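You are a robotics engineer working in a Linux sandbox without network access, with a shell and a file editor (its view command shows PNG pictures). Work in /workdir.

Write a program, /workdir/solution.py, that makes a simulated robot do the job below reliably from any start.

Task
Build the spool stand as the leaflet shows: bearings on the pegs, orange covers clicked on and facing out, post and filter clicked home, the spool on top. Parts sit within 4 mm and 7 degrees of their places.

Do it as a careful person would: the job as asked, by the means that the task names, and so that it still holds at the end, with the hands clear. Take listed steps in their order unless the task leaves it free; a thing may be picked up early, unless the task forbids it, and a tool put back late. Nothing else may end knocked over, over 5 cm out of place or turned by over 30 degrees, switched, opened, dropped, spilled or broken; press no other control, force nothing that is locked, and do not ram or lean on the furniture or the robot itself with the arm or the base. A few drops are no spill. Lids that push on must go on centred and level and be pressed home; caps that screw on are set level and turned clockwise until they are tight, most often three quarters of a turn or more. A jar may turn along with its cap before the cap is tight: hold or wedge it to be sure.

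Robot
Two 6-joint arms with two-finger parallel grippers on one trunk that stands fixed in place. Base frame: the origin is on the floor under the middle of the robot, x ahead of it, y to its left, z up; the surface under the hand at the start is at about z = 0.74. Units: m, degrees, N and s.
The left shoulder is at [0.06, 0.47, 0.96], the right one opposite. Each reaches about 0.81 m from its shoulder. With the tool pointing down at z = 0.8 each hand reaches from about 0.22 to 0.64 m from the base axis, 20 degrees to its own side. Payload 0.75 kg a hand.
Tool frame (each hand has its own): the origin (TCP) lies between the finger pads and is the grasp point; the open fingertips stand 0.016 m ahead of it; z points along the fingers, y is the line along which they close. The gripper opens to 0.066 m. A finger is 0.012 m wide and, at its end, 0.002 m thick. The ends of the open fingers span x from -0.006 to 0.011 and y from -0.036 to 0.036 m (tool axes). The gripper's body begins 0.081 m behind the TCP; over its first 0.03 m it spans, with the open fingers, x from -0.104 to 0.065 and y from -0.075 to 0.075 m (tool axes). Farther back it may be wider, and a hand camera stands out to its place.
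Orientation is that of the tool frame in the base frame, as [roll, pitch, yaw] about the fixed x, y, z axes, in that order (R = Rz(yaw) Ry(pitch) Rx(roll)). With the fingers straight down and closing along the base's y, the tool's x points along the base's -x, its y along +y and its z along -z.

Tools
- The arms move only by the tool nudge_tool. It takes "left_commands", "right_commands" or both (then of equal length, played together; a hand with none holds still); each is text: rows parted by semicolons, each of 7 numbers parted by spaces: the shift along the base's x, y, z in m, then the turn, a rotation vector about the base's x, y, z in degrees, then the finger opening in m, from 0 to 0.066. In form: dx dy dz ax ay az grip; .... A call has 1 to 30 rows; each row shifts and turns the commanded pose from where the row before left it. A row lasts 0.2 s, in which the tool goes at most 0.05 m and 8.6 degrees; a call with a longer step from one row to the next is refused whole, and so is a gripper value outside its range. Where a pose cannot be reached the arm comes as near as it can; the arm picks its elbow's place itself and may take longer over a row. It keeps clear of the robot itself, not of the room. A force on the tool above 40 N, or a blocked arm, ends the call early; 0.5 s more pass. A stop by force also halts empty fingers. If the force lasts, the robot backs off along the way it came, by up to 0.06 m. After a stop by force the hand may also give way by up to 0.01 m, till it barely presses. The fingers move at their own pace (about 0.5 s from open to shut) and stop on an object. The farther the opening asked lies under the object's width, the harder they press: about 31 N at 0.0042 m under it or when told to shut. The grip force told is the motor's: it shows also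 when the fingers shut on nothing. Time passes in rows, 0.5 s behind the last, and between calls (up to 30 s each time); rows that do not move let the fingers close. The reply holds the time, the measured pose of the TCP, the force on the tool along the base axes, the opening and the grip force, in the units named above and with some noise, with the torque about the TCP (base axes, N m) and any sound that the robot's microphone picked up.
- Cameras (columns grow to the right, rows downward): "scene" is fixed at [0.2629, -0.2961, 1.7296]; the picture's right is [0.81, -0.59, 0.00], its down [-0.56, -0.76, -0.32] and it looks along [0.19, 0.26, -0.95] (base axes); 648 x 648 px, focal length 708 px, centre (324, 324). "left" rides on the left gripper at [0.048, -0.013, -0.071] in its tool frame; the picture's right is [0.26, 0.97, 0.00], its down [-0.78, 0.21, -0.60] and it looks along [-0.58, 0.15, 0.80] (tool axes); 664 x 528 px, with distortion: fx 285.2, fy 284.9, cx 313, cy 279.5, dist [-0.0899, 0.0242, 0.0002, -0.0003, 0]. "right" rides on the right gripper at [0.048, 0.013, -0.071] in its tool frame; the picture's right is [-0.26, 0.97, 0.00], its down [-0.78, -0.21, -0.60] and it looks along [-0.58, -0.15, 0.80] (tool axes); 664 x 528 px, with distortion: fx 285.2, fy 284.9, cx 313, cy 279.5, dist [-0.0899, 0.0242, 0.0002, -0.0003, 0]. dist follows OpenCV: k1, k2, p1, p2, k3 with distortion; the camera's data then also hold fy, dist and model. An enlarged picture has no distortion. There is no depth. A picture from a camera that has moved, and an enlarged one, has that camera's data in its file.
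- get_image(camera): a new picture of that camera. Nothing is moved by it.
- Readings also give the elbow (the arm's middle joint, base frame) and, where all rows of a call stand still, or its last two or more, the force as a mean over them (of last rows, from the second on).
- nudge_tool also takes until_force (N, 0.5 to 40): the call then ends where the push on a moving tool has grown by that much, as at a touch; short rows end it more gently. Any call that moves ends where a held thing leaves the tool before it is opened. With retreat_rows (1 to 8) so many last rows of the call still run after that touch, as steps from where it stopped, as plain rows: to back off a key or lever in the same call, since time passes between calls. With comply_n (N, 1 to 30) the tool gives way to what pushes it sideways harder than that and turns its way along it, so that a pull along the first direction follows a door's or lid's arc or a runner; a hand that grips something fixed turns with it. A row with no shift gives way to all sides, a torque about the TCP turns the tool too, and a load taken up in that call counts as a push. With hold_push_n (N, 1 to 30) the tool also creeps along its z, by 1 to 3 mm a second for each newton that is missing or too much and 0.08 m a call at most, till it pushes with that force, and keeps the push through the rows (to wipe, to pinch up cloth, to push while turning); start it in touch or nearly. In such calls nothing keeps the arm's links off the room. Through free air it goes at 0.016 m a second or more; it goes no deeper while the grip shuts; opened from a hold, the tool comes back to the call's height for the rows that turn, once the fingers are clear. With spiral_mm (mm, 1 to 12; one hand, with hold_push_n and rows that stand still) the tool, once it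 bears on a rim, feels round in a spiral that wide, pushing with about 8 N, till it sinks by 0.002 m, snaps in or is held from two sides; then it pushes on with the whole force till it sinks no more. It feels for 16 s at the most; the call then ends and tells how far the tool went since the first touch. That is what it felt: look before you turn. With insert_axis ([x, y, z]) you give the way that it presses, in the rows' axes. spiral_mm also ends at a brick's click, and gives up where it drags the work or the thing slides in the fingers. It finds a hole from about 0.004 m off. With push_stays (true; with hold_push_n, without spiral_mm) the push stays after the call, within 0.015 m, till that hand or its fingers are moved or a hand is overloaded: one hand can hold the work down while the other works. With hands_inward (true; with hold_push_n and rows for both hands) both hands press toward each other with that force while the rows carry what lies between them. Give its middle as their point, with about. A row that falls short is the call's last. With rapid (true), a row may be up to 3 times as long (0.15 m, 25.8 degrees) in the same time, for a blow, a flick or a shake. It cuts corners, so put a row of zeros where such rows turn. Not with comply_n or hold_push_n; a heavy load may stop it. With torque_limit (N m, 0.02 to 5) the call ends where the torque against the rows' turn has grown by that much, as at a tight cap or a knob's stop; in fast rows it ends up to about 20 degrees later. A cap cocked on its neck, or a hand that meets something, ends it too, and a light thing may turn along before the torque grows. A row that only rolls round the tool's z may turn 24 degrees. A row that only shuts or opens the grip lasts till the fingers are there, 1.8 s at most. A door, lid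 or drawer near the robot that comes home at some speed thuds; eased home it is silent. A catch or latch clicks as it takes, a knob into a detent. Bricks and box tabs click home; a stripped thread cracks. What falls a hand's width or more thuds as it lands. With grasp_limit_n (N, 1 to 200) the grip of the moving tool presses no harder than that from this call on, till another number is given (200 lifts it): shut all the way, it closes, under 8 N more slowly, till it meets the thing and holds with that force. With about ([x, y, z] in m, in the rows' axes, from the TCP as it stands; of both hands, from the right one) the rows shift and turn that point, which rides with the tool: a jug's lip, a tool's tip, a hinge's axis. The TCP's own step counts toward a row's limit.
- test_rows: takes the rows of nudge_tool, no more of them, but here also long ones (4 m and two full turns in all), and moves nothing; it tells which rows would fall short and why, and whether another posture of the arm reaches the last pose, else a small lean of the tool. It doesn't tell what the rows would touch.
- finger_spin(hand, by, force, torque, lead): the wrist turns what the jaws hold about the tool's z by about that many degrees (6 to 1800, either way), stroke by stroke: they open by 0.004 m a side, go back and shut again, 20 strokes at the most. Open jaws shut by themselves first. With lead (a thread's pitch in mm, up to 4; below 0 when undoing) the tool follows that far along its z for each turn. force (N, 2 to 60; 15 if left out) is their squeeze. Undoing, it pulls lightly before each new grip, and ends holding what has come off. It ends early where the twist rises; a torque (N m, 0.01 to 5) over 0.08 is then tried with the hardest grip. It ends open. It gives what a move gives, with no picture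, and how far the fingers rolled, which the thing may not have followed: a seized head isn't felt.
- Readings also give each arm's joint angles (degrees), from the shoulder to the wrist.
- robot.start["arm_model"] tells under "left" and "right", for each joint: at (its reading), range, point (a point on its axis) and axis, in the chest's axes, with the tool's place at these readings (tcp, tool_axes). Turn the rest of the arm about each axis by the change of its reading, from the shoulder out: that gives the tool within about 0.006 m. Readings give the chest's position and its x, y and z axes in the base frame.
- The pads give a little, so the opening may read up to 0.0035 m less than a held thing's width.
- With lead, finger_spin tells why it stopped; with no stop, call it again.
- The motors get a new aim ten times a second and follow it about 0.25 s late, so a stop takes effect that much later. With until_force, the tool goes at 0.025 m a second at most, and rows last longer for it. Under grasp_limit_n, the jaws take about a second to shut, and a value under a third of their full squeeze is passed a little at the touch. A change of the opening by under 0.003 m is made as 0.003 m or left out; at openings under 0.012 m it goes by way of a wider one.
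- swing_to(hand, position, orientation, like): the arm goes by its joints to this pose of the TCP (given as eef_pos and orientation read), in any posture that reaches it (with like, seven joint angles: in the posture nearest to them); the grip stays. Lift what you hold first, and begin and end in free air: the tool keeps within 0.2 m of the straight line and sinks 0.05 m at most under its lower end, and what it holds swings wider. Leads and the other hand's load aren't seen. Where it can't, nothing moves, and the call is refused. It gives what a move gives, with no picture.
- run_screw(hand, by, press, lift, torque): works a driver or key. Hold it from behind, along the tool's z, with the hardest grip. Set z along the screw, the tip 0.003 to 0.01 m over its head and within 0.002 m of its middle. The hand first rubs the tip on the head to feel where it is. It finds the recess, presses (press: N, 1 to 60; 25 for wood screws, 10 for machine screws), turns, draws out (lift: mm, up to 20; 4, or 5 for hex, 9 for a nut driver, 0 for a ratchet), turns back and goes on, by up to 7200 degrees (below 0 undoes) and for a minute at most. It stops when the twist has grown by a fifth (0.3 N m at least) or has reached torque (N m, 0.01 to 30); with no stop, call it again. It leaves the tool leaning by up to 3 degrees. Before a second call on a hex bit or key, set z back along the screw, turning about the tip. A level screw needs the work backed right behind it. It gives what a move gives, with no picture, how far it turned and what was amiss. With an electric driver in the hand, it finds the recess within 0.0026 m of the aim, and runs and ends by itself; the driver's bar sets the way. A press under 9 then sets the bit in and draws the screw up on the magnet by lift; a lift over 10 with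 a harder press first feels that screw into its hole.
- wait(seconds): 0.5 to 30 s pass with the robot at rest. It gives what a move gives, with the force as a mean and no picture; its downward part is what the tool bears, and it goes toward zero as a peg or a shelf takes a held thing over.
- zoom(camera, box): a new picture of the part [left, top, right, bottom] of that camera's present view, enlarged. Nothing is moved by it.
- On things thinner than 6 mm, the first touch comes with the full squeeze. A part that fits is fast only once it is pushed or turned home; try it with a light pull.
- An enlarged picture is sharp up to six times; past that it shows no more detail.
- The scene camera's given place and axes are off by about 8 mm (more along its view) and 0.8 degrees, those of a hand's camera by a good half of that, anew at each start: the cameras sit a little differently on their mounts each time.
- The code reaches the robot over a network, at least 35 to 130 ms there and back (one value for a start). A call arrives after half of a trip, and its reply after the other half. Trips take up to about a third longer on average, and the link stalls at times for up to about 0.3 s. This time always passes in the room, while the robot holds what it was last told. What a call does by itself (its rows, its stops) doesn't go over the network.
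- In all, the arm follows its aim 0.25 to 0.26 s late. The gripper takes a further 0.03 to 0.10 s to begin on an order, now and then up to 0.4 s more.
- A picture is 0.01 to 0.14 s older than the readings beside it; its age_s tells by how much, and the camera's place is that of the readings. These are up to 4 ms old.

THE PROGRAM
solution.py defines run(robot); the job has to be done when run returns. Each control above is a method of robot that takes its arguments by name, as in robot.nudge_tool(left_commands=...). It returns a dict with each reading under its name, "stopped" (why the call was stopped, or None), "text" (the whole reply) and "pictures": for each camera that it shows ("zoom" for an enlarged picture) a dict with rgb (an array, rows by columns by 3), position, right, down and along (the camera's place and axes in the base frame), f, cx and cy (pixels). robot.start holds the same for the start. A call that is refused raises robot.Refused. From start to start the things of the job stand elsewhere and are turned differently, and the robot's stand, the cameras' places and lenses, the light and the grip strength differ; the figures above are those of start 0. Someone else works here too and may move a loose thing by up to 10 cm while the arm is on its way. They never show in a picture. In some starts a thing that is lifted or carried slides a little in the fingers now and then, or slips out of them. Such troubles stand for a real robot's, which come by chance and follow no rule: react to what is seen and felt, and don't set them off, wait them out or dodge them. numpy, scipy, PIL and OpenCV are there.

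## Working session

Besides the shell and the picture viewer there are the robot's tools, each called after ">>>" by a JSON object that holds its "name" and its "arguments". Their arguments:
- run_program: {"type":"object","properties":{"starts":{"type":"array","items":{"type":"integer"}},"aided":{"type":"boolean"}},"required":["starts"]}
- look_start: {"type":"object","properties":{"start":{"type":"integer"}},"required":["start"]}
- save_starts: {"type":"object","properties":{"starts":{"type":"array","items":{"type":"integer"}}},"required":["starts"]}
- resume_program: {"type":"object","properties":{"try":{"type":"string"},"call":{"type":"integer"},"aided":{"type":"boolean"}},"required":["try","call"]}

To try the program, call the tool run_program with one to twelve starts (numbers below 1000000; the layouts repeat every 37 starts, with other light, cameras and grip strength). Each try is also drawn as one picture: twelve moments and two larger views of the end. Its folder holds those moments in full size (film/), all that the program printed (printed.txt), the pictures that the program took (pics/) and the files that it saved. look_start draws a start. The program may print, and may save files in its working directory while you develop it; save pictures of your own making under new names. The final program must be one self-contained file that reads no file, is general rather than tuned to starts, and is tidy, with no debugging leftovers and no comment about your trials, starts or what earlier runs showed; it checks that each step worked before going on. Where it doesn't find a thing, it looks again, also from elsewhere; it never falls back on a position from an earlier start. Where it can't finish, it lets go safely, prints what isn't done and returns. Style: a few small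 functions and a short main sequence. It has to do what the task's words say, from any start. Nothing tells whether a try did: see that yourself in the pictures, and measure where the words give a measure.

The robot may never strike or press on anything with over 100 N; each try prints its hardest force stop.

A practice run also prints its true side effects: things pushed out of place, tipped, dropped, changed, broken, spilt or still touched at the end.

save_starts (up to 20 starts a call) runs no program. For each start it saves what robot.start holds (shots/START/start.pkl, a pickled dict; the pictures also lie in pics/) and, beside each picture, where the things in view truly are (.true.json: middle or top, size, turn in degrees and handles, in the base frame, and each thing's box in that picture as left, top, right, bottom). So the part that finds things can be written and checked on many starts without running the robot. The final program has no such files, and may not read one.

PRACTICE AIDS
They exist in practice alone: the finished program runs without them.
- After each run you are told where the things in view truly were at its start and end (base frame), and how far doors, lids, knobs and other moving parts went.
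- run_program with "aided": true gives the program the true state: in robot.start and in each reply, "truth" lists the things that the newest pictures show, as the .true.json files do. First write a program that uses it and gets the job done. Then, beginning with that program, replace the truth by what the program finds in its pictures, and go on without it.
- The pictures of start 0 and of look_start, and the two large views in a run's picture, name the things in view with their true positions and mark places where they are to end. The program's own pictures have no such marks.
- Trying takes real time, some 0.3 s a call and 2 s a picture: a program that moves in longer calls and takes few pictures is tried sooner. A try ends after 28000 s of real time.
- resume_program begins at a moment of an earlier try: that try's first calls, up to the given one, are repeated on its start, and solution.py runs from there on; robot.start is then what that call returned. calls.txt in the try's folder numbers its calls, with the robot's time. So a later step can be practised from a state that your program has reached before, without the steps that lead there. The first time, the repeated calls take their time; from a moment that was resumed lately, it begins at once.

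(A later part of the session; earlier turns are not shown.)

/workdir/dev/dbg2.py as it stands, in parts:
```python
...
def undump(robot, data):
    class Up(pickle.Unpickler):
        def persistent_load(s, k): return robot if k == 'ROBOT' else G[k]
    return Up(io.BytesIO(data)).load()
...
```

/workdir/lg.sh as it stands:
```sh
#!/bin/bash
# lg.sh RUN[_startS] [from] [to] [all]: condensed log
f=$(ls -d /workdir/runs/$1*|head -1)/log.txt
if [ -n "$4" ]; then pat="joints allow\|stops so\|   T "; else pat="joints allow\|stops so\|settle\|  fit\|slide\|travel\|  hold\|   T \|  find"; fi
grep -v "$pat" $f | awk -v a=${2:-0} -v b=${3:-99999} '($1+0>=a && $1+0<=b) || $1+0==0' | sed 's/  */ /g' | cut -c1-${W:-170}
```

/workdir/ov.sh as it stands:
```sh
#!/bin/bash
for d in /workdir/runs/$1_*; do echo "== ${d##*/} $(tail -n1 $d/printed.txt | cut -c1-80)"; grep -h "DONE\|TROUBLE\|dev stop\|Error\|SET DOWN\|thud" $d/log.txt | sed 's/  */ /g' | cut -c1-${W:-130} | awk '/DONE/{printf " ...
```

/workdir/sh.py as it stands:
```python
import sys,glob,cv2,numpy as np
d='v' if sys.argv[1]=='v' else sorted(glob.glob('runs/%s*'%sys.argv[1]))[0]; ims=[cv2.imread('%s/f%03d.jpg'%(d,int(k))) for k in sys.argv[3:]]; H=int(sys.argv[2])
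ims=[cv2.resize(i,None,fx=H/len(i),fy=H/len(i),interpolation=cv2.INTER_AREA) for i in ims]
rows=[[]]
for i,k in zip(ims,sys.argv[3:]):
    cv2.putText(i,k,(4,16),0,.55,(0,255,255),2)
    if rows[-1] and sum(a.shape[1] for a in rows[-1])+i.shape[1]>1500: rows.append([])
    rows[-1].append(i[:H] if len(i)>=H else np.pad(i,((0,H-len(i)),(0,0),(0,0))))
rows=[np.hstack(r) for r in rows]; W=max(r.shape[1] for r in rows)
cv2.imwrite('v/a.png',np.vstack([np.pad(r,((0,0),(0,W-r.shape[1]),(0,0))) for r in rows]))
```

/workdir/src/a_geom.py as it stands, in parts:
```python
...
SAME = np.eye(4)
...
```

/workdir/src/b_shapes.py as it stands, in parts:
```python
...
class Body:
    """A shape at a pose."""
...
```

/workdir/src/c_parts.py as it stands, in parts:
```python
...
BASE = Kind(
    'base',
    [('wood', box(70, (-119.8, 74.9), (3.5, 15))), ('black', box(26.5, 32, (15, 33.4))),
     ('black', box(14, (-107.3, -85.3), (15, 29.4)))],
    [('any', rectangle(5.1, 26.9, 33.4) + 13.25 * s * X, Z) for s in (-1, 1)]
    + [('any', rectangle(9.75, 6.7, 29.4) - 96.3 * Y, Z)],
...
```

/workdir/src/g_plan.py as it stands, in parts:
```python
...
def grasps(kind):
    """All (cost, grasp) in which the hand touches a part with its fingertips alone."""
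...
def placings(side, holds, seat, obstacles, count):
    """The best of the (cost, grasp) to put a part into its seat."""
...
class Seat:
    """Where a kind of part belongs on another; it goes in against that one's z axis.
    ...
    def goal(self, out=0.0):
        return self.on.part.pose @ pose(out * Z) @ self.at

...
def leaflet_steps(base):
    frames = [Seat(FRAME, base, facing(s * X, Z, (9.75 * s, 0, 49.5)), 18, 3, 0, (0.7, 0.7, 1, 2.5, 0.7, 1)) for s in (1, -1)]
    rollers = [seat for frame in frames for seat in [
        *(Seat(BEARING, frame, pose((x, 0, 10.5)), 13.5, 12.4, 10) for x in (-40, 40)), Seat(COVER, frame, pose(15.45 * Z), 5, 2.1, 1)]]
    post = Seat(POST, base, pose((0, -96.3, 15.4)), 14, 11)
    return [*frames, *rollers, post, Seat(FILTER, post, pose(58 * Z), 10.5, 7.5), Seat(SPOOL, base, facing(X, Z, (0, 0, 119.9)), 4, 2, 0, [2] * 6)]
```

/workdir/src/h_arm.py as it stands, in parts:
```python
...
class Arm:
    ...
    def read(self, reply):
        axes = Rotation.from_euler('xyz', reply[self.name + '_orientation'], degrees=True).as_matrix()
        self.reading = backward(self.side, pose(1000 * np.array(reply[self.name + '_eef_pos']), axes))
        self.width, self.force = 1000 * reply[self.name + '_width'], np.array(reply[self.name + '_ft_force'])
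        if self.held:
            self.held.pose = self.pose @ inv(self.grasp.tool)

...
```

>>> {"name": "run_program", "arguments": {"starts": [3,20,21,22,23,24,25,26], "aided": false}}

```text
start 3: the program ran to its end; ended at 1794 s after 1045 calls; force stops 0; side effects: none; picture: runs/045_start3/film.png
truly, at the start (base frame, m): stand base middle [0.433, -0.296, 0.756], turned -88.0 degrees; roller frame middle [0.624, -0.304, 0.75], turned -106.0 degrees; ball bearing middle [0.455, -0.033, 0.755], turned -69.0 degrees; ball bearing middle [0.473, -0.081, 0.755], turned -69.0 degrees; roller frame middle [0.499, 0.084, 0.75], turned -102.0 degrees; ball bearing middle [0.492, -0.13, 0.755], turned -69.0 degrees; ball bearing middle [0.51, -0.178, 0.755], turned -69.0 degrees; small spool middle [0.492, -0.521, 0.817], turned 27.0 degrees; frame cover middle [0.636, -0.058, 0.744], turned -87.0 degrees; frame cover middle [0.382, 0.157, 0.744], turned 70.0 degrees; guide post middle [0.372, -0.45, 0.78], turned -99.0 degrees; dust filter middle [0.31, -0.522, 0.751], turned 108.0 degrees; post holder middle [0.372, -0.45, 0.749], turned -99.0 degrees; spool chock middle [0.492, -0.521, 0.75], turned -63.0 degrees; bearing rack middle [0.482, -0.106, 0.748], turned -69.0 degrees
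truly, at the end (base frame, m): stand base middle [0.434, -0.297, 0.756], turned -88.0 degrees; roller frame middle [0.455, -0.276, 0.779], turned -178.0 degrees; ball bearing middle [0.415, -0.276, 0.789], turned 9.0 degrees; ball bearing middle [0.495, -0.273, 0.789], turned -176.0 degrees; roller frame middle [0.456, -0.317, 0.779], turned 2.0 degrees; ball bearing middle [0.416, -0.32, 0.789], turned -173.0 degrees; ball bearing middle [0.496, -0.317, 0.789], turned 178.0 degrees; small spool middle [0.456, -0.295, 0.859], turned -178.0 degrees; frame cover middle [0.455, -0.265, 0.788], turned 2.0 degrees; frame cover middle [0.457, -0.327, 0.788], turned -178.0 degrees; guide post middle [0.36, -0.299, 0.79], turned -89.0 degrees; dust filter middle [0.36, -0.299, 0.831], turned -88.0 degrees; post holder middle [0.372, -0.45, 0.749], turned -99.0 degrees; red tape gun middle [0.464, 0.399, 0.769], turned 10.0 degrees; brown carton right bottom flap middle [0.338, 0.605, 0.744], turned to -0.0 degrees (shut 90.0, open 0.0); brown carton back bottom flap middle [0.334, 0.635, 0.751], turned to 0.0 degrees (shut 90.0, open 0.0)
truly, parts that move: brown carton right bottom flap turns from 90 (shut) to 0 (open) degrees: -0 at the start, -0 to -0 on the way, -0 at the end; brown carton right wall turns from 90 (shut) to 0 (open) degrees: 2 at the start, 2 to 2 on the way, 2 at the end; brown carton back bottom flap turns from 90 (shut) to 0 (open) degrees: 0 at the start, 0 to 0 on the way, 0 at the end
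Trying again: the left arm was stopped: stopped in row 17 (left hand): the held thing left the tool; the commanded pose is now the measured one.
Trying again: the cover had to be dragged within reach first.
The spool stand is built.

start 20: the program ran to its end; ended at 1552 s after 952 calls; force stops 0; side effects: none; picture: runs/045_start20/film.png
truly, at the start (base frame, m): stand base middle [0.483, -0.184, 0.756], turned -102.0 degrees; roller frame middle [0.339, -0.01, 0.75], turned -137.0 degrees; ball bearing middle [0.49, 0.225, 0.755], turned -90.0 degrees; ball bearing middle [0.49, 0.173, 0.755], turned -90.0 degrees; roller frame middle [0.345, 0.284, 0.75], turned -44.0 degrees; ball bearing middle [0.49, 0.121, 0.755], turned -90.0 degrees; ball bearing middle [0.49, 0.069, 0.755], turned -90.0 degrees; small spool middle [0.515, -0.356, 0.817], turned -14.0 degrees; frame cover middle [0.288, -0.135, 0.744], turned -19.0 degrees; frame cover middle [0.574, 0.25, 0.744], turned -67.0 degrees; guide post middle [0.278, -0.237, 0.78], turned -98.0 degrees; dust filter middle [0.436, -0.445, 0.751], turned -72.0 degrees; bearing rack middle [0.49, 0.147, 0.748], turned -90.0 degrees; post holder middle [0.278, -0.237, 0.749], turned -98.0 degrees; spool chock middle [0.515, -0.356, 0.75], turned -104.0 degrees; leaflet middle [0.739, -0.01, 0.873], turned -88.0 degrees
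truly, at the end (base frame, m): stand base middle [0.483, -0.188, 0.756], turned -103.0 degrees; roller frame middle [0.51, -0.173, 0.779], turned 167.0 degrees; ball bearing middle [0.461, -0.206, 0.789], turned -25.0 degrees; ball bearing middle [0.539, -0.223, 0.789], turned 168.0 degrees; roller frame middle [0.501, -0.213, 0.779], turned -13.0 degrees; ball bearing middle [0.549, -0.181, 0.789], turned -13.0 degrees; ball bearing middle [0.471, -0.163, 0.789], turned -9.0 degrees; small spool middle [0.505, -0.193, 0.859], turned 113.0 degrees; frame cover middle [0.512, -0.163, 0.788], turned 167.0 degrees; guide post middle [0.411, -0.171, 0.79], turned -102.0 degrees; dust filter middle [0.411, -0.171, 0.831], turned -103.0 degrees; post holder middle [0.279, -0.234, 0.749], turned -98.0 degrees; red tape gun middle [0.414, 0.549, 0.769], turned 10.0 degrees; spool chock middle [0.515, -0.356, 0.75], turned -104.0 degrees; bearing rack middle [0.49, 0.147, 0.748], turned -90.0 degrees
The spool stand is built.

start 21: the program ran to its end; ended at 1524 s after 956 calls; force stops 0; side effects: none; picture: runs/045_start21/film.png
truly, at the start (base frame, m): stand base middle [0.426, -0.122, 0.756], turned -96.0 degrees; roller frame middle [0.618, 0.101, 0.75], turned 93.0 degrees; ball bearing middle [0.5, 0.197, 0.755], turned -89.0 degrees; ball bearing middle [0.501, 0.145, 0.755], turned -89.0 degrees; roller frame middle [0.291, 0.119, 0.75], turned 151.0 degrees; ball bearing middle [0.502, 0.093, 0.755], turned -89.0 degrees; ball bearing middle [0.504, 0.041, 0.755], turned -89.0 degrees; small spool middle [0.509, -0.417, 0.817], turned 23.0 degrees; frame cover middle [0.258, -0.108, 0.744], turned -109.0 degrees; frame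 cover middle [0.311, 0.309, 0.744], turned 18.0 degrees; guide post middle [0.32, -0.316, 0.78], turned -114.0 degrees; dust filter middle [0.517, -0.243, 0.751], turned 23.0 degrees; bearing rack middle [0.502, 0.119, 0.748], turned -89.0 degrees; post holder middle [0.32, -0.316, 0.749], turned -114.0 degrees
truly, at the end (base frame, m): stand base middle [0.426, -0.122, 0.756], turned -97.0 degrees; roller frame middle [0.451, -0.104, 0.779], turned 173.0 degrees; ball bearing middle [0.406, -0.142, 0.789], turned -8.0 degrees; ball bearing middle [0.486, -0.151, 0.789], turned -6.0 degrees; roller frame middle [0.446, -0.145, 0.779], turned -7.0 degrees; ball bearing middle [0.491, -0.107, 0.789], turned -8.0 degrees; ball bearing middle [0.412, -0.098, 0.789], turned -1.0 degrees; small spool middle [0.449, -0.125, 0.859], turned 119.0 degrees; frame cover middle [0.445, -0.155, 0.788], turned 173.0 degrees; frame cover middle [0.452, -0.094, 0.788], turned -7.0 degrees; guide post middle [0.353, -0.113, 0.79], turned -96.0 degrees; dust filter middle [0.353, -0.113, 0.831], turned -97.0 degrees; post holder middle [0.321, -0.316, 0.749], turned -114.0 degrees; red tape gun middle [0.414, 0.499, 0.769], turned 10.0 degrees; spool chock middle [0.51, -0.417, 0.75], turned -67.0 degrees; brown carton right bottom flap middle [0.288, 0.705, 0.744], turned to -0.0 degrees (shut 90.0, open 0.0)
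truly, parts that move: brown carton right bottom flap turns from 90 (shut) to 0 (open) degrees: -0 at the start, -0 to -0 on the way, -0 at the end
The spool stand is built.

start 22: the program ran to its end; ended at 1560 s after 1006 calls; force stops 0; side effects: none; picture: runs/045_start22/film.png
truly, at the start (base frame, m): stand base middle [0.481, -0.202, 0.756], turned 51.0 degrees; roller frame middle [0.277, 0.029, 0.75], turned 111.0 degrees; ball bearing middle [0.53, 0.158, 0.755], turned -96.0 degrees; ball bearing middle [0.525, 0.106, 0.755], turned -96.0 degrees; roller frame middle [0.411, 0.014, 0.75], turned -172.0 degrees; ball bearing middle [0.52, 0.054, 0.755], turned -96.0 degrees; ball bearing middle [0.515, 0.002, 0.755], turned -96.0 degrees; small spool middle [0.461, -0.388, 0.817], turned -20.0 degrees; frame cover middle [0.277, -0.224, 0.744], turned -52.0 degrees; frame cover middle [0.31, 0.208, 0.744], turned -137.0 degrees; guide post middle [0.288, -0.34, 0.78], turned -122.0 degrees; dust filter middle [0.314, -0.412, 0.751], turned 29.0 degrees; post holder middle [0.288, -0.34, 0.749], turned -122.0 degrees; bearing rack middle [0.522, 0.08, 0.748], turned -96.0 degrees
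truly, at the end (base frame, m): stand base middle [0.48, -0.203, 0.756], turned 51.0 degrees; roller frame middle [0.475, -0.172, 0.779], turned 141.0 degrees; ball bearing middle [0.507, -0.196, 0.789], turned -40.0 degrees; ball bearing middle [0.445, -0.146, 0.789], turned 130.0 degrees; roller frame middle [0.449, -0.204, 0.779], turned -39.0 degrees; ball bearing middle [0.417, -0.18, 0.789], turned -54.0 degrees; ball bearing middle [0.479, -0.231, 0.789], turned -35.0 degrees; small spool middle [0.463, -0.187, 0.859], turned 142.0 degrees; frame cover middle [0.443, -0.212, 0.788], turned 141.0 degrees; frame cover middle [0.481, -0.164, 0.788], turned -39.0 degrees; guide post middle [0.537, -0.249, 0.79], turned -129.0 degrees; dust filter middle [0.537, -0.249, 0.831], turned 51.0 degrees; post holder middle [0.288, -0.34, 0.749], turned -122.0 degrees; red tape gun middle [0.414, 0.449, 0.769], turned 10.0 degrees; spool chock middle [0.461, -0.388, 0.75], turned -110.0 degrees; brown carton right bottom flap middle [0.288, 0.655, 0.744], turned to -0.0 degrees (shut 90.0, open 0.0)
truly, parts that move: brown carton right bottom flap turns from 90 (shut) to 0 (open) degrees: -0 at the start, -0 to -0 on the way, -0 at the end; brown carton right wall turns from 90 (shut) to 0 (open) degrees: 2 at the start, 2 to 2 on the way, 2 at the end
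The spool stand is built.

start 23: the program ran to its end; ended at 958 s after 589 calls; force stops 0; side effects: none; picture: runs/045_start23/film.png
truly, at the start (base frame, m): stand base middle [0.567, -0.162, 0.756], turned -12.0 degrees; roller frame middle [0.468, 0.049, 0.75], turned 177.0 degrees; ball bearing middle [0.583, 0.247, 0.755], turned -87.0 degrees; ball bearing middle [0.585, 0.195, 0.755], turned -87.0 degrees; roller frame middle [0.702, 0.154, 0.75], turned -89.0 degrees; ball bearing middle [0.587, 0.143, 0.755], turned -87.0 degrees; ball bearing middle [0.59, 0.091, 0.755], turned -87.0 degrees; small spool middle [0.513, -0.374, 0.817], turned -5.0 degrees; frame cover middle [0.403, -0.078, 0.744], turned 8.0 degrees; frame cover middle [0.41, 0.212, 0.744], turned -29.0 degrees; guide post middle [0.353, -0.211, 0.78], turned -91.0 degrees; dust filter middle [0.367, -0.344, 0.751], turned 34.0 degrees; post holder middle [0.353, -0.211, 0.749], turned -91.0 degrees; bearing rack middle [0.586, 0.169, 0.748], turned -87.0 degrees
truly, at the end (base frame, m): stand base middle [0.568, -0.162, 0.756], turned -12.0 degrees; roller frame middle [0.593, -0.144, 0.779], turned 78.0 degrees; ball bearing middle [0.586, -0.184, 0.789], turned -97.0 degrees; ball bearing middle [0.354, 0.091, 0.743], turned 120.0 degrees; roller frame middle [0.553, -0.136, 0.779], turned -102.0 degrees; ball bearing middle [0.358, 0.007, 0.743], turned 163.0 degrees; ball bearing middle [0.589, 0.091, 0.755], turned -87.0 degrees; small spool middle [0.513, -0.374, 0.817], turned -5.0 degrees; frame cover middle [0.403, -0.078, 0.744], turned 8.0 degrees; frame cover middle [0.41, 0.212, 0.744], turned -29.0 degrees; guide post middle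 [0.353, -0.211, 0.78], turned -91.0 degrees; dust filter middle [0.367, -0.344, 0.751], turned 34.0 degrees; bearing rack middle [0.586, 0.169, 0.748], turned -87.0 degrees; post holder middle [0.353, -0.211, 0.749], turned -91.0 degrees; spool chock middle [0.513, -0.374, 0.75], turned -95.0 degrees
Trying again: the frame had to be dragged within reach first.
Trying again: the left arm was stopped: stopped in row 5 (left hand): the held thing left the tool; the commanded pose is now the measured one.
Trying again: the bearing has to be taken in another way.
Trying again: the bearing has to be taken in another way.
Trying again: the bearing has to be taken in another way.
Trying again: the bearing has to be taken in another way.
RuntimeError('dev stop')

start 24: the program ran to its end; ended at 1684 s after 1116 calls; force stops 1, the hardest at 47 N; side effects: none; picture: runs/045_start24/film.png
truly, at the start (base frame, m): stand base middle [0.441, -0.177, 0.756], turned -85.0 degrees; roller frame middle [0.535, 0.291, 0.75], turned 14.0 degrees; ball bearing middle [0.456, 0.169, 0.755], turned -60.0 degrees; ball bearing middle [0.483, 0.124, 0.755], turned -60.0 degrees; roller frame middle [0.354, 0.252, 0.75], turned 61.0 degrees; ball bearing middle [0.509, 0.079, 0.755], turned -60.0 degrees; ball bearing middle [0.535, 0.034, 0.755], turned -60.0 degrees; small spool middle [0.515, -0.358, 0.817], turned -14.0 degrees; frame cover middle [0.362, -0.026, 0.744], turned -55.0 degrees; frame cover middle [0.623, 0.182, 0.744], turned -119.0 degrees; guide post middle [0.4, -0.312, 0.78], turned -89.0 degrees; dust filter middle [0.297, -0.29, 0.751], turned 28.0 degrees; post holder middle [0.4, -0.312, 0.749], turned -89.0 degrees; bearing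 rack middle [0.496, 0.101, 0.748], turned -60.0 degrees
truly, at the end (base frame, m): stand base middle [0.442, -0.179, 0.756], turned -85.0 degrees; roller frame middle [0.466, -0.198, 0.779], turned 5.0 degrees; ball bearing middle [0.426, -0.203, 0.788], turned 3.0 degrees; ball bearing middle [0.506, -0.197, 0.789], turned 7.0 degrees; roller frame middle [0.462, -0.157, 0.779], turned -175.0 degrees; ball bearing middle [0.502, -0.152, 0.789], turned 2.0 degrees; ball bearing middle [0.422, -0.159, 0.789], turned 2.0 degrees; small spool middle [0.464, -0.179, 0.859], turned 38.0 degrees; frame cover middle [0.467, -0.209, 0.788], turned 5.0 degrees; frame cover middle [0.462, -0.147, 0.788], turned -176.0 degrees; guide post middle [0.369, -0.185, 0.79], turned -86.0 degrees; dust filter middle [0.369, -0.185, 0.831], turned 95.0 degrees; post holder middle [0.4, -0.312, 0.749], turned -89.0 degrees; red tape gun middle [0.464, 0.499, 0.769], turned 10.0 degrees; spool chock middle [0.515, -0.358, 0.75], turned -104.0 degrees; brown carton right bottom flap middle [0.338, 0.705, 0.744], turned to -0.0 degrees (shut 90.0, open 0.0)
truly, parts that move: brown carton right bottom flap turns from 90 (shut) to 0 (open) degrees: -0 at the start, -0 to -0 on the way, -0 at the end; brown carton right wall turns from 90 (shut) to 0 (open) degrees: 2 at the start, 2 to 2 on the way, 2 at the end
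Trying again: the cover had to be dragged within reach first.
Trying again: the cover has to be taken in another way.
Trying again: the left arm was stopped: stopped in row 3 (left hand): the force on the tool passed its limit at 47 N (the readings are from after the stop); the commanded pose is now the measured one.
The spool stand is built.

start 25: the program ran to its end; ended at 1682 s after 1004 calls; force stops 0; side effects: none; picture: runs/045_start25/film.png
truly, at the start (base frame, m): stand base middle [0.546, -0.345, 0.756], turned 10.0 degrees; roller frame middle [0.353, -0.149, 0.75], turned -61.0 degrees; ball bearing middle [0.592, -0.026, 0.755], turned -80.0 degrees; ball bearing middle [0.601, -0.078, 0.755], turned -80.0 degrees; roller frame middle [0.398, 0.083, 0.75], turned 127.0 degrees; ball bearing middle [0.61, -0.129, 0.755], turned -80.0 degrees; ball bearing middle [0.619, -0.18, 0.755], turned -80.0 degrees; small spool middle [0.536, -0.547, 0.817], turned -23.0 degrees; frame cover middle [0.384, -0.056, 0.744], turned -3.0 degrees; frame cover middle [0.306, 0.045, 0.744], turned -97.0 degrees; guide post middle [0.392, -0.348, 0.78], turned -73.0 degrees; dust filter middle [0.344, -0.25, 0.751], turned 145.0 degrees; post holder middle [0.392, -0.348, 0.749], turned -73.0 degrees; spool chock middle [0.536, -0.547, 0.75], turned -113.0 degrees; bearing rack middle [0.606, -0.103, 0.748], turned -80.0 degrees; red tape gun middle [0.464, 0.349, 0.769], turned 10.0 degrees
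truly, at the end (base frame, m): stand base middle [0.547, -0.344, 0.756], turned 9.0 degrees; roller frame middle [0.523, -0.326, 0.779], turned -81.0 degrees; ball bearing middle [0.527, -0.365, 0.789], turned 111.0 degrees; ball bearing middle [0.514, -0.286, 0.789], turned 96.0 degrees; roller frame middle [0.563, -0.319, 0.779], turned 99.0 degrees; ball bearing middle [0.559, -0.28, 0.789], turned 97.0 degrees; small spool middle [0.542, -0.322, 0.859], turned 101.0 degrees; frame cover middle [0.512, -0.327, 0.788], turned 99.0 degrees; frame cover middle [0.574, -0.318, 0.788], turned -81.0 degrees; guide post middle [0.559, -0.417, 0.79], turned -170.0 degrees; dust filter middle [0.559, -0.417, 0.831], turned -170.0 degrees; post holder middle [0.393, -0.348, 0.749], turned -73.0 degrees; red tape gun middle [0.464, 0.349, 0.769], turned 10.0 degrees; brown carton right bottom flap middle [0.338, 0.555, 0.744], turned to -0.0 degrees (shut 90.0, open 0.0); brown carton back bottom flap middle [0.334, 0.585, 0.751], turned to 0.0 degrees (shut 90.0, open 0.0); brown carton right wall middle [0.42, 0.555, 0.744], turned to 2.0 degrees (shut 90.0, open 0.0)
truly, parts that move: brown carton right bottom flap turns from 90 (shut) to 0 (open) degrees: -0 at the start, -0 to -0 on the way, -0 at the end; brown carton back bottom flap turns from 90 (shut) to 0 (open) degrees: 0 at the start, 0 to 0 on the way, 0 at the end; brown carton right wall turns from 90 (shut) to 0 (open) degrees: 2 at the start, 2 to 2 on the way, 2 at the end
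The spool stand is built.

start 26: the program ran to its end; ended at 1574 s after 986 calls; force stops 0; side effects: none; picture: runs/045_start26/film.png
truly, at the start (base frame, m): stand base middle [0.403, -0.223, 0.756], turned -86.0 degrees; roller frame middle [0.573, -0.064, 0.75], turned 67.0 degrees; ball bearing middle [0.493, 0.128, 0.755], turned -95.0 degrees; ball bearing middle [0.489, 0.076, 0.755], turned -95.0 degrees; roller frame middle [0.298, 0.044, 0.75], turned 21.0 degrees; ball bearing middle [0.485, 0.024, 0.755], turned -95.0 degrees; ball bearing middle [0.481, -0.028, 0.755], turned -95.0 degrees; small spool middle [0.491, -0.43, 0.817], turned -33.0 degrees; frame cover middle [0.369, -0.076, 0.744], turned -43.0 degrees; frame cover middle [0.301, 0.158, 0.744], turned -131.0 degrees; guide post middle [0.33, -0.373, 0.78], turned -93.0 degrees; dust filter middle [0.363, -0.469, 0.751], turned -48.0 degrees; bearing rack middle [0.487, 0.05, 0.748], turned -95.0 degrees; post holder middle [0.33, -0.373, 0.749], turned -93.0 degrees; spool chock middle [0.491, -0.43, 0.75], turned -123.0 degrees; leaflet middle [0.751, -0.166, 0.873], turned -86.0 degrees
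truly, at the end (base frame, m): stand base middle [0.403, -0.224, 0.756], turned -86.0 degrees; roller frame middle [0.424, -0.201, 0.779], turned -176.0 degrees; ball bearing middle [0.387, -0.247, 0.789], turned 2.0 degrees; ball bearing middle [0.467, -0.242, 0.789], turned 4.0 degrees; roller frame middle [0.427, -0.243, 0.779], turned 4.0 degrees; ball bearing middle [0.384, -0.203, 0.789], turned 2.0 degrees; ball bearing middle [0.464, -0.198, 0.789], turned 2.0 degrees; small spool middle [0.425, -0.223, 0.859], turned 135.0 degrees; frame cover middle [0.423, -0.191, 0.788], turned 4.0 degrees; frame cover middle [0.427, -0.253, 0.788], turned 4.0 degrees; guide post middle [0.329, -0.229, 0.79], turned -86.0 degrees; dust filter middle [0.329, -0.229, 0.831], turned -86.0 degrees; post holder middle [0.33, -0.373, 0.749], turned -93.0 degrees; red tape gun middle [0.414, 0.449, 0.769], turned 10.0 degrees; spool chock middle [0.491, -0.43, 0.75], turned -123.0 degrees; brown carton right bottom flap middle [0.288, 0.655, 0.744], turned to -0.0 degrees (shut 90.0, open 0.0)
truly, parts that move: brown carton right bottom flap turns from 90 (shut) to 0 (open) degrees: -0 at the start, -0 to -0 on the way, -0 at the end; brown carton right wall turns from 90 (shut) to 0 (open) degrees: 2 at the start, 2 to 2 on the way, 2 at the end
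The spool stand is built.
```

```bash
cd /workdir && ./ov.sh 045 && ./ov.sh 044 && W=230 ./lg.sh 045_start23 230 600 | grep -v "grip\|MISS\|offsets\|bear " | tail -40
```

```text
== 045_start20 The spool stand is built.
0:131 1:212 2:306 3:412 4:506 5:607 6:708 7:788 8:840 9:901 10:949 
== 045_start21 The spool stand is built.
0:127 1:204 2:290 3:380 4:464 5:584 6:687 7:767 8:823 9:911 10:954 
== 045_start22 The spool stand is built.
0:122 1:205 2:304 3:391 4:486 5:576 6:667 7:775 8:831 9:928 10:1003 
== 045_start23 RuntimeError('dev stop')
0:126 
 143 111 TROUBLE the frame had to be dragged within reach first < drag < drag
1:250 2:330 
 346 152 TROUBLE the left arm was stopped: stopped in row 5 (left hand): the held thing left the tool; the commanded pose is now t
 350 152 TROUBLE the bearing has slipped in the left hand < send < send
 401 164 SET DOWN left
 401 164 TROUBLE the bearing has to be taken in another way < fetch < g
 446 176 SET DOWN left
 446 176 TROUBLE the bearing has to be taken in another way < fetch < g
 494 188 SET DOWN left
 494 188 TROUBLE the bearing has to be taken in another way < fetch < g
 541 202 SET DOWN right
 541 202 TROUBLE the bearing has to be taken in another way < fetch < g
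 587 216 SET DOWN left
 587 216 TROUBLE the bearing has to be taken in another way < fetch < g
 589 216 dev stop

== 045_start24 The spool stand is built.
0:142 1:213 2:301 3:384 4:463 5:593 6:677 
 697 209 TROUBLE the cover had to be dragged within reach first < drag < drag
 748 214 SET DOWN left
 748 214 TROUBLE the cover has to be taken in another way < fetch < g
 793 219 TROUBLE the left arm was stopped: stopped in row 3 (left hand): the force on the tool passed its limit at 47 N (the readi
7:925 8:972 9:1066 10:1114 
== 045_start25 The spool stand is built.
0:126 1:199 2:312 3:446 4:523 5:609 6:684 7:760 8:811 9:913 10:1001 
== 045_start26 The spool stand is built.
0:130 1:224 2:329 3:440 4:516 5:610 6:710 7:817 8:872 9:931 10:983 
== 045_start3 The spool stand is built.
 60 100 TROUBLE the left arm was stopped: stopped in row 17 (left hand): the held thing left the tool; the commanded pose is now t
 64 100 TROUBLE the frame has slipped in the left hand < send < send
0:172 1:278 2:387 3:497 4:581 5:670 6:735 
 750 275 TROUBLE the cover had to be dragged within reach first < drag < drag
7:894 8:943 9:998 10:1042 
== 044_start19 The spool stand is built.
 747 2 TROUBLE the cover has not stayed in its seat < check_seated < experiment
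 794 37 TROUBLE the cover had to be dragged within reach first < drag < drag
 829 68 TROUBLE the cover is not where it was < approach < drag
 897 115 TROUBLE the cover had to be dragged within reach first < drag < drag
7:1034 8:1080 9:1188 10:1227 
 250 129 DONE 1 frame
 250 135 route bearing 6.2 -1 at [-0.2 -0.7 13.6] z [-0.1 -0.2 -1. ] y [ 1. -0.3 0. ] w 22 tw 0 => at [-13. 3.5 2.6] z [ 0.9 -0.2 0.3] y [0.3 1. 0. ] w 22 tw 0
 264 136 route bearing 5.2 -1 at [-0.4 -0.9 13.7] z [-0.1 -0.3 -1. ] y [ 1. -0.3 0. ] w 22 tw 0 => at [-13. 3.5 2.6] z [ 0.9 -0.2 0.3] y [0.3 1. 0. ] w 22 tw 0
 284 137 route bearing 1.7 1 at [-13.2 3.6 2.6] z [ 0.9 -0.3 0.2] y [ 0.3 1. -0. ] w 22 tw 0 => None
 330 145 DONE 2 bearing
 330 149 route bearing inf
 344 151 route bearing inf
 346 152 > stopped in row 5 (left hand): the held thing left the tool; the commanded pose is now the measured one
 346 152 TROUBLE the left arm was stopped: stopped in row 5 (left hand): the held thing left the tool; the commanded pose is now the measured one < send < send
 350 152 TROUBLE the bearing has slipped in the left hand < send < send
 376 156 SURVEY base[ 575. -159. 758.] choc[ 523. -373. 750.] spoo[ 523. -373. 817.] leaf[ 893. -150. 872.] rack[594. 174. 746.] cove[415. 216. 745.] cove[410. -76. 744.] filt[ 375. -344. 751.] bear[598. 96. 756.] bear[595. 148. 7
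 376 161 route bearing inf
 397 163 route bearing inf
 401 164 SET DOWN left
 401 164 TROUBLE the bearing has to be taken in another way < fetch < g
 431 168 SURVEY base[ 575. -160. 758.] choc[ 523. -373. 750.] spoo[ 523. -373. 817.] leaf[ 893. -150. 872.] rack[594. 174. 746.] cove[415. 216. 745.] cove[410. -76. 744.] filt[ 375. -344. 751.] bear[598. 96. 756.] bear[596. 149. 7
 431 173 route bearing inf
 442 175 route bearing inf
 446 176 SET DOWN left
 446 176 TROUBLE the bearing has to be taken in another way < fetch < g
 476 180 SURVEY base[ 575. -159. 758.] choc[ 523. -373. 750.] spoo[ 523. -373. 817.] leaf[ 893. -150. 872.] rack[594. 174. 746.] cove[415. 216. 745.] cove[410. -76. 744.] filt[ 376. -344. 751.] bear[598. 96. 756.] bear[595. 149. 7
 476 186 route bearing inf
 490 187 route bearing inf
 494 188 SET DOWN left
 494 188 TROUBLE the bearing has to be taken in another way < fetch < g
 524 192 SURVEY base[ 575. -159. 758.] choc[ 523. -373. 750.] spoo[ 523. -373. 817.] leaf[ 893. -150. 872.] rack[593. 174. 746.] cove[415. 216. 745.] cove[410. -76. 744.] filt[ 375. -344. 751.] bear[598. 96. 756.] bear[359. -2. 74
 524 199 route bearing inf
 537 201 route bearing inf
 541 202 SET DOWN right
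 541 202 TROUBLE the bearing has to be taken in another way < fetch < g
 571 206 SURVEY base[ 575. -159. 758.] choc[ 523. -373. 750.] spoo[ 523. -373. 817.] leaf[ 893. -150. 872.] rack[593. 174. 746.] cove[415. 216. 745.] cove[410. -76. 744.] filt[ 375. -344. 751.] bear[597. 96. 756.] bear[362. 11. 74
 571 214 route bearing inf
 583 215 route bearing inf
 587 216 SET DOWN left
 587 216 TROUBLE the bearing has to be taken in another way < fetch < g
 589 216 snap f100
 589 216 dev stop
```

```bash
cd /workdir/v && export OMP_NUM_THREADS=1 OPENBLAS_NUM_THREADS=1 && cat > t35.py <<'EOF'
import sys,glob,time,re
for f in sorted(glob.glob('/workdir/src/*.py'))+['/workdir/dev/dbg2.py']: exec(open(f).read())
def costs(at):
    base = Seat(BASE, None, SAME); base.part = Body(BASE, at)
    built, out = [base.part], []
    for seat in leaflet_steps(base):
        out.append(min((cost for side in (1, -1) for cost, _ in placings(side, grasps(seat.kind), seat, built, 1)), default=np.inf))
        seat.part = Body(seat.kind, seat.goal()); built.append(seat.part)
    return np.array(out)
if __name__=='__main__':
  seen={}
  for f in sorted(glob.glob('/workdir/runs/0[34]*/state_survey_*.pkl')):
    s=int(f.split('start')[1].split('/')[0]); n=int(f.split('_')[-1][:-4])
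    if n<120: seen[s]=f
  for s,f in sorted(seen.items())[int(sys.argv[1])::2]:
    try: c=undump(None,open(f,'rb').read())
    except Exception as e: print(s,'x',e); continue
    if not c.base.part: continue
    T=c.base.part.pose; t=time.time(); r=costs(T)
    print(s,T[:2,3].round(),'%.0f'%np.degrees(np.arctan2(T[1,0],T[0,0])),r,'%.0fs'%(time.time()-t),flush=True)
EOF
python3 t35.py 0 > t35a.txt 2>&1 & python3 t35.py 1 > t35b.txt 2>&1; wait; cat t35a.txt t35b.txt | sort -n; cd ..; W=230 ./lg.sh 045_start24 677 800 all | grep -v "  find\|travel\|fit f" | cut -c1-200 | head -70
```

```text
0 [ 527. -199.] 180 [1.1 1.4 1.3 1.2 1.1 1.5 2.2 1.5 1.1 1.  0.9] 4s
1 [ 534. -185.] 177 [1.2 1.7 1.5 1.2 1.1 1.5 2.5 1.6 1.7 1.6 0.9] 4s
2 [ 495. -237.] 97 [1.  1.  2.2 1.7 1.  1.9 1.8 1.  0.9 1.  0.6] 3s
3 [ 459. -299.] -88 [0.9 0.9 2.1 1.3 0.9 1.7 1.9 0.9 0.6 0.6 0.5] 3s
4 [ 463. -217.] 149 [0.9 1.  1.4 2.  0.9 1.7 2.1 1.  0.8 0.9 0.6] 3s
5 [ 469. -134.] -82 [1.1 1.2 1.4 2.1 1.  2.4 1.4 1.2 0.6 0.6 0.7] 3s
6 [ 508. -252.] 17 [1.1 1.  1.5 1.7 1.2 1.1 1.2 1.  0.6 0.6 0.7] 2s
7 [ 345. -244.] 7 [1.  1.  1.4 1.3 1.  1.1 1.7 1.  0.6 0.5 0.5] 2s
8 [ 495. -148.] 33 [1.5 1.2 1.8 1.9 1.9 1.1 1.1 1.1 0.8 0.7 1.1] 2s
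10 [ 538. -234.] 22 [1.4 1.2 1.8 1.8 1.6 1.1 1.1 1.1 0.8 0.7 1. ] 2s
12 [ 471. -232.] 138 [0.9 0.9 1.6 2.1 0.9 1.7 2.1 1.  0.8 0.9 0.6] 3s
14 [ 558. -145.] -1 [2.7 1.8 1.9 6.4 2.9 1.9 1.4 1.4 0.8 0.7 1.4] 3s
15 [ 502. -208.] 94 [1.1 1.  2.3 1.4 1.1 1.7 2.  1.  1.1 1.2 0.7] 3s
16 [ 461. -293.] 84 [0.9 0.9 1.7 1.9 0.9 2.1 1.2 0.9 0.7 0.8 0.5] 3s
17 [ 481. -310.] 167 [0.9 1.  1.1 1.3 0.9 1.3 1.6 1.  0.7 0.7 0.6] 2s
18 [ 401. -234.] 89 [0.9 0.9 1.5 1.9 0.9 2.1 1.1 0.9 0.6 0.7 0.5] 3s
19 [ 500. -186.] 179 [1.1 1.2 1.3 1.2 1.  1.4 2.1 1.4 1.  1.  0.8] 2s
20 [ 506. -191.] -102 [1.1 1.2 1.2 1.5 1.  2.2 1.4 1.3 0.6 0.6 0.7] 2s
21 [ 446. -123.] -96 [1.  1.2 1.2 1.4 1.  2.2 1.4 1.3 0.6 0.5 0.7] 3s
22 [ 461. -190.] 51 [1.1 1.  1.7 1.4 1.2 1.2 1.1 1.  0.7 0.7 0.7] 2s
23 [ 579. -137.] -12 [3.2 2.1 2.1 inf 3.4 3.1 1.4 1.6 0.8 0.8 1.8] 2s
24 [ 467. -176.] -86 [1.  1.  1.6 1.6 1.  2.2 1.4 1.1 0.6 0.5 0.7] 3s
25 [ 548. -325.] 10 [1.2 1.1 1.6 1.8 1.3 1.1 1.2 1.1 0.6 0.6 0.8] 2s
26 [ 425. -221.] -86 [0.9 0.9 2.1 1.2 0.9 1.7 1.8 0.9 0.6 0.6 0.5] 3s
 677 208 slide right [ 444.3 -156.5 852. ] miss [ 0.3 1.9 -2.9 -0. 0.2 0. ] F [ 0.9 -0.8 -6.6]
 677 208 DONE 6 bearing
 677 208 DRAG [629.4 182.8 744.5]
 681 209 slide left [610.7 191.4 789.4] miss [ 0.4 -0.8 -1.7 0.1 0.1 -0.4] F [-13.5 7.5 4.3]
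 683 209 settle left True miss [ 0.6 -0.6 0.5 0.4 0.4 0.2] F [-2.5 1.4 -5.6]
 685 209 slide left [617.5 187.8 768.7] miss [ 0.1 -1.4 1.7 -0.3 -0.2 0. ] F [-14.1 6.3 4.2]
 688 209 settle left False miss [ 1.2 -0.6 -1.2 0.2 0. 0.2] F [-16.2 8. 2.8]
 690 209 settle left True miss [ 0.4 -0.1 0.3 0.4 0.4 0.1] F [16.9 -8.2 -5.8]
 691 209 slide left [618.3 187.5 765.1] miss [ 2.2 -2.4 4.5 -0.3 -0.5 -0. ] F [-11.2 7.1 4.1]
 692 209 slide left [618.3 187.5 763.1] miss [ 2.3 -1.9 3.9 -0.2 -0.7 -0.1] F [ 5.2 -3.3 6.1]
 693 209 slide left [618.3 187.5 761.1] miss [ 2.3 -2. 6. -0.2 -0.6 -0.3] F [-13.2 6.8 6.2]
 694 209 slide left [618.3 187.5 759.1] miss [ 3.7 -2.2 8. -0.5 -0.8 -0.1] F [ 3.5 -2.8 7.6]
 695 209 slide left [618.3 187.5 757.1] miss [ 3.8 -2.3 10. -0.2 -1. -0.1] F [-4.2 2.4 8.3]
 696 209 slide left [557.7 222.5 757.1] miss [ 2.1 -0.4 1. -0. -0.4 -0.2] F [14.1 -7.5 -6.7]
 697 209 slide left [557.7 222.5 809.1] miss [ 0.5 -0.6 -0.6 -0.1 -0.3 -0.1] F [ 1.3 -0.4 -7.1]
 697 209 TROUBLE the cover had to be dragged within reach first < drag < drag
 698 209 grip left 0 0.0 F [ 1.4 -0.1 -7.8]
 699 209 grip left 12.0 11.9 F [-1.6 0.5 0.4]
 700 209 slide left [544.4 228.6 850.9] miss [ 1.4 -2.1 0.5 -0.1 -0.2 0. ] F [12.6 -6.4 -5.7]
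 701 209 grip right 66 66.1 F [8.1 3.4 2.9]
 702 209 grip right 66 66.1 F [7.4 3.5 3.5]
 703 209 slide right [ 285.4 -402.4 1085.4] miss [ 1.9 1.2 0.1 -0.3 0.5 0.2] F [-6.3 -1.9 -6.3]
 727 212 SURVEY base[ 446. -179. 758.] choc[ 518. -360. 750.] spoo[ 518. -360. 817.] leaf[ 780. -207. 872.] rack[499. 106. 746.] cove[630. 183. 745.] filt[ 299. -290. 751.] hold[ 402. -313. 749.] post
 727 212 route cover inf
 731 213 slide left [626.8 202.3 776.3] miss [ 2.7 3.5 0.3 0.1 -0.2 0. ] F [-9.7 6.2 3.1]
 733 213 settle left False miss [-0. -1.7 2.2 0.1 -0.2 -0. ] F [-7.4 3.5 1.8]
 735 213 slide left [636.7 207.9 757.2] miss [ 0.4 1.3 0.5 -0.1 0. 0.3] F [-15.4 10. 5. ]
 736 213 settle left True miss [ 0.2 0.5 1. -0.2 0.3 0.2] F [-12.5 8.3 1. ]
 739 213 settle left True miss [ 0.3 -0.5 0.3 -0.5 0.4 -0.3] F [-13.8 9.7 4.3]
 740 213 grip left 0 28.3 F [-16.6 10.9 5.1]
 741 213 slide left [637.1 207.5 776.2] miss [-1.5 0.5 -4.3 0.1 0.5 0.1] F [ 19.9 -12.6 -8.2]
 742 213 slide left [635.6 208.1 806.9] miss [-0.1 0.4 -0.7 -0. -0.1 0.1] F [ 4.8 -2.2 -7.2]
 743 213 hold left at [26.4 0.3 13. ] z [ 0.8 -0. -0.6] y [-0. -1. -0.] w 28 tw 0
 743 213 route cover inf
 746 214 slide left [330. 0. 763.2] miss [ 1.6 -2.1 5.4 -0.5 -0.3 0.3] F [-5.4 5.7 6.4]
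 747 214 grip left 40 39.5 F [-3.8 3.7 1.9]
 748 214 slide left [330.5 30.3 799.4] miss [ 2.1 1.6 -2.1 -0.1 -0.3 -0.2] F [ 6.1 -8.3 -10.1]
 748 214 SET DOWN left
 748 214 TROUBLE the cover has to be taken in another way < fetch < g
 749 214 grip left 40 39.5 F [ 6.4 -7.8 -9.3]
 750 214 grip left 40 39.5 F [ 5.8 -8. -8.5]
 751 214 slide left [332.3 63.8 829. ] miss [ 1.1 -1.2 -1.6 -0.1 0.1 0.1] F [ 6.6 -6.3 -7.5]
 752 214 grip right 66 66.1 F [ 0.4 1. -6.8]
 753 214 grip right 66 66.1 F [ 0.6 1.4 -6.3]
 754 214 slide right [ 289.9 -400.7 1083.5] miss [-1.1 0.1 -0.6 -0.4 0.1 -0.2] F [ 0.7 -0.4 -6.2]
 778 217 SURVEY base[ 445. -179. 758.] choc[ 518. -360. 750.] spoo[ 518. -360. 817.] leaf[ 780. -207. 872.] rack[500. 106. 746.] cove[327. 26. 764.] filt[ 299. -290. 751.] hold[ 402. -313. 749.] post[
 778 218 route cover 5.0 -1 at [-34.1 0. 16.6] z [ 0.3 -0. -1. ] y [0. 1. 0.] w 28 tw 0 => at [ 3.6 -22. 4.5] z [0. 1. 0.] y [0. 0. 1.] w 9 tw 0
 781 218 slide left [323.7 67. 802.5] miss [-1.5 1. -0.4 0.5 -0.2 0.2] F [-0.8 -0.7 2.3]
 783 218 settle left True miss [-0.9 0.3 0.3 0.2 -0. -0. ] F [ 1. -0.6 -3.3]
 785 219 slide left [322.6 52.4 778.6] miss [ 2.2 -2. 5.1 -0.3 -0.5 0.6] F [-5.5 7.4 5. ]
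 786 219 settle left True miss [ 0.3 -0.1 1. 0.2 -0.1 0.3] F [-4.4 6.7 6. ]
 788 219 slide left [321.2 45.6 778.2] miss [ 2.2 4.7 3.3 0.6 0.3 -0.9] F [-10.4 18.3 14.5]
 793 219 > stopped in row 3 (left hand): the force on the tool passed its limit at 47 N (the readings are from after the stop); the commanded pose is now the measured one
 793 219 TROUBLE the left arm was stopped: stopped in row 3 (left hand): the force on the tool passed its limit at 47 N (the readings are from after the stop); the commanded pose is now the measured o
 794 219 grip left 40 39.5 F [-2.3 1.8 2.9]
 795 219 grip left 40 39.5 F [-1.9 2.6 2.9]
 796 219 slide left [323.3 56.2 825.5] miss [-0.9 0.5 -3.8 0.3 0. 0.2] F [ 7.4 -9.7 -7.6]
 797 219 grip right 66 66.1 F [-0.3 -0.3 -0.6]
 798 219 grip right 66 66.1 F [-0.2 -0.6 0. ]
 799 219 slide right [ 287.5 -401.7 1083.5] miss [ 0.4 -0.1 -7.8 -0.5 1.7 -0. ] F [-6.2 -2.5 -6.5]
```

```bash
cd /workdir && W=200 ./lg.sh 045_start24 677 860 all | grep "fit f\|recog\|SURVEY\|route" | cut -c1-220 | head -24; ls runs/045_start24/film | head -20
```

```text
 680 209 fit f157 cov 0.97 cov[-2.2 -0.1 0. 0. -0. 0.1] L[-1. 0.7 1.2 0.1 0.1 -0.1]
 684 209 fit f158 cov 0.97
 689 209 fit f159 cov 0.97
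 727 212 SURVEY base[ 446. -179. 758.] choc[ 518. -360. 750.] spoo[ 518. -360. 817.] leaf[ 780. -207. 872.] rack[499. 106. 746.] cove[630. 183. 745.] filt[ 299. -290. 751.] hold[ 402. -313. 749.] post
 727 212 route cover inf
 730 213 fit f160 cov 0.97 cov[-2.3 0.2 0. -0. -0.1 0.3] L[ 0.3 0.9 2. 0.5 -0.7 0.3]
 734 213 fit f161 cov 0.97
 737 213 fit f162 cov 0.97
 743 213 fit f163 cov 0.58 cov[ -3. -0.1 -3.8 1.8 -24.2 -1.4]
 743 213 route cover inf
 778 217 SURVEY base[ 445. -179. 758.] choc[ 518. -360. 750.] spoo[ 518. -360. 817.] leaf[ 780. -207. 872.] rack[500. 106. 746.] cove[327. 26. 764.] filt[ 299. -290. 751.] hold[ 402. -313. 749.] post[
 778 218 route cover 5.0 -1 at [-34.1 0. 16.6] z [ 0.3 -0. -1. ] y [0. 1. 0.] w 28 tw 0 => at [ 3.6 -22. 4.5] z [0. 1. 0.] y [0. 0. 1.] w 9 tw 0
 780 218 fit f164 cov 0.95 cov[ 0.5 6.9 -0.2 -0.7 -0.1 -1.5] L[ -7.2 -0.7 -21.3 0.1 7.5 -0. ]
 784 219 fit f165 cov 0.73 cov[ -2.6 -12.4 -1.3 -1.1 0.6 -1.6] L[-0.4 0.3 -8.2 -0.8 0.3 0.1]
 787 219 fit f166 cov 0.76 cov[-1.9 -7. -0.2 -0.4 0.5 -0.7] L[ 0.1 0.1 -1.4 -0.5 0.2 0.1]
 823 222 SURVEY base[ 446. -179. 758.] choc[ 518. -360. 750.] spoo[ 518. -360. 817.] leaf[ 780. -207. 872.] rack[500. 106. 746.] cove[328. 15. 762.] filt[ 299. -290. 751.] hold[ 402. -313. 749.] post[
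 823 223 route cover 6.0 -1 at [35.1 0. 19.5] z [ 0.3 0. -1. ] y [0. 1. 0.] w 28 tw 0 => at [ 0.1 -22.5 4.5] z [0.3 1. 0. ] y [0. 0. 1.] w 9 tw 0
 825 223 fit f167 cov 0.96 cov[ 0.2 10.1 -0.1 -0.3 -0. -0.9] L[ -8.5 -1.1 -10.1 -0.3 4.8 -0.2]
 829 224 fit f168 cov 0.97 cov[ 0.9 -8.6 -0.8 -0.3 0.1 -1.1] L[-0.3 -0.1 -4.9 -0.2 0.8 0. ]
 834 224 fit f169 cov 0.96 cov[-0.4 -2.9 -0.1 -0.3 -0. -0.3] L[-0. 0. -0.9 -0. 0.3 -0. ]
 839 224 fit f170 cov 0.96 cov[-0.8 0.1 0.1 0.1 -0.1 0.4]
 839 224 route cover 4.8 -1 at [34.3 -0.1 19.4] z [ 0.3 0. -1. ] y [-0. 1. -0.] w 28 tw 0 => at [ 0.1 -22.5 4.5] z [0.3 1. 0. ] y [0. 0. 1.] w 9 tw 0
 843 225 fit f171 cov 0.97
 846 225 fit f172 cov 0.97
00_0s.png
01_69s.png
02_121s.png
03_191s.png
04_269s.png
05_380s.png
06_604s.png
07_830s.png
08_1089s.png
09_1273s.png
10_1487s.png
11_1684s.png
```

```bash
cd /workdir && python3 sh.py 045_start24 330 159 162 163 164 165 166
```

```text
(no output)
```

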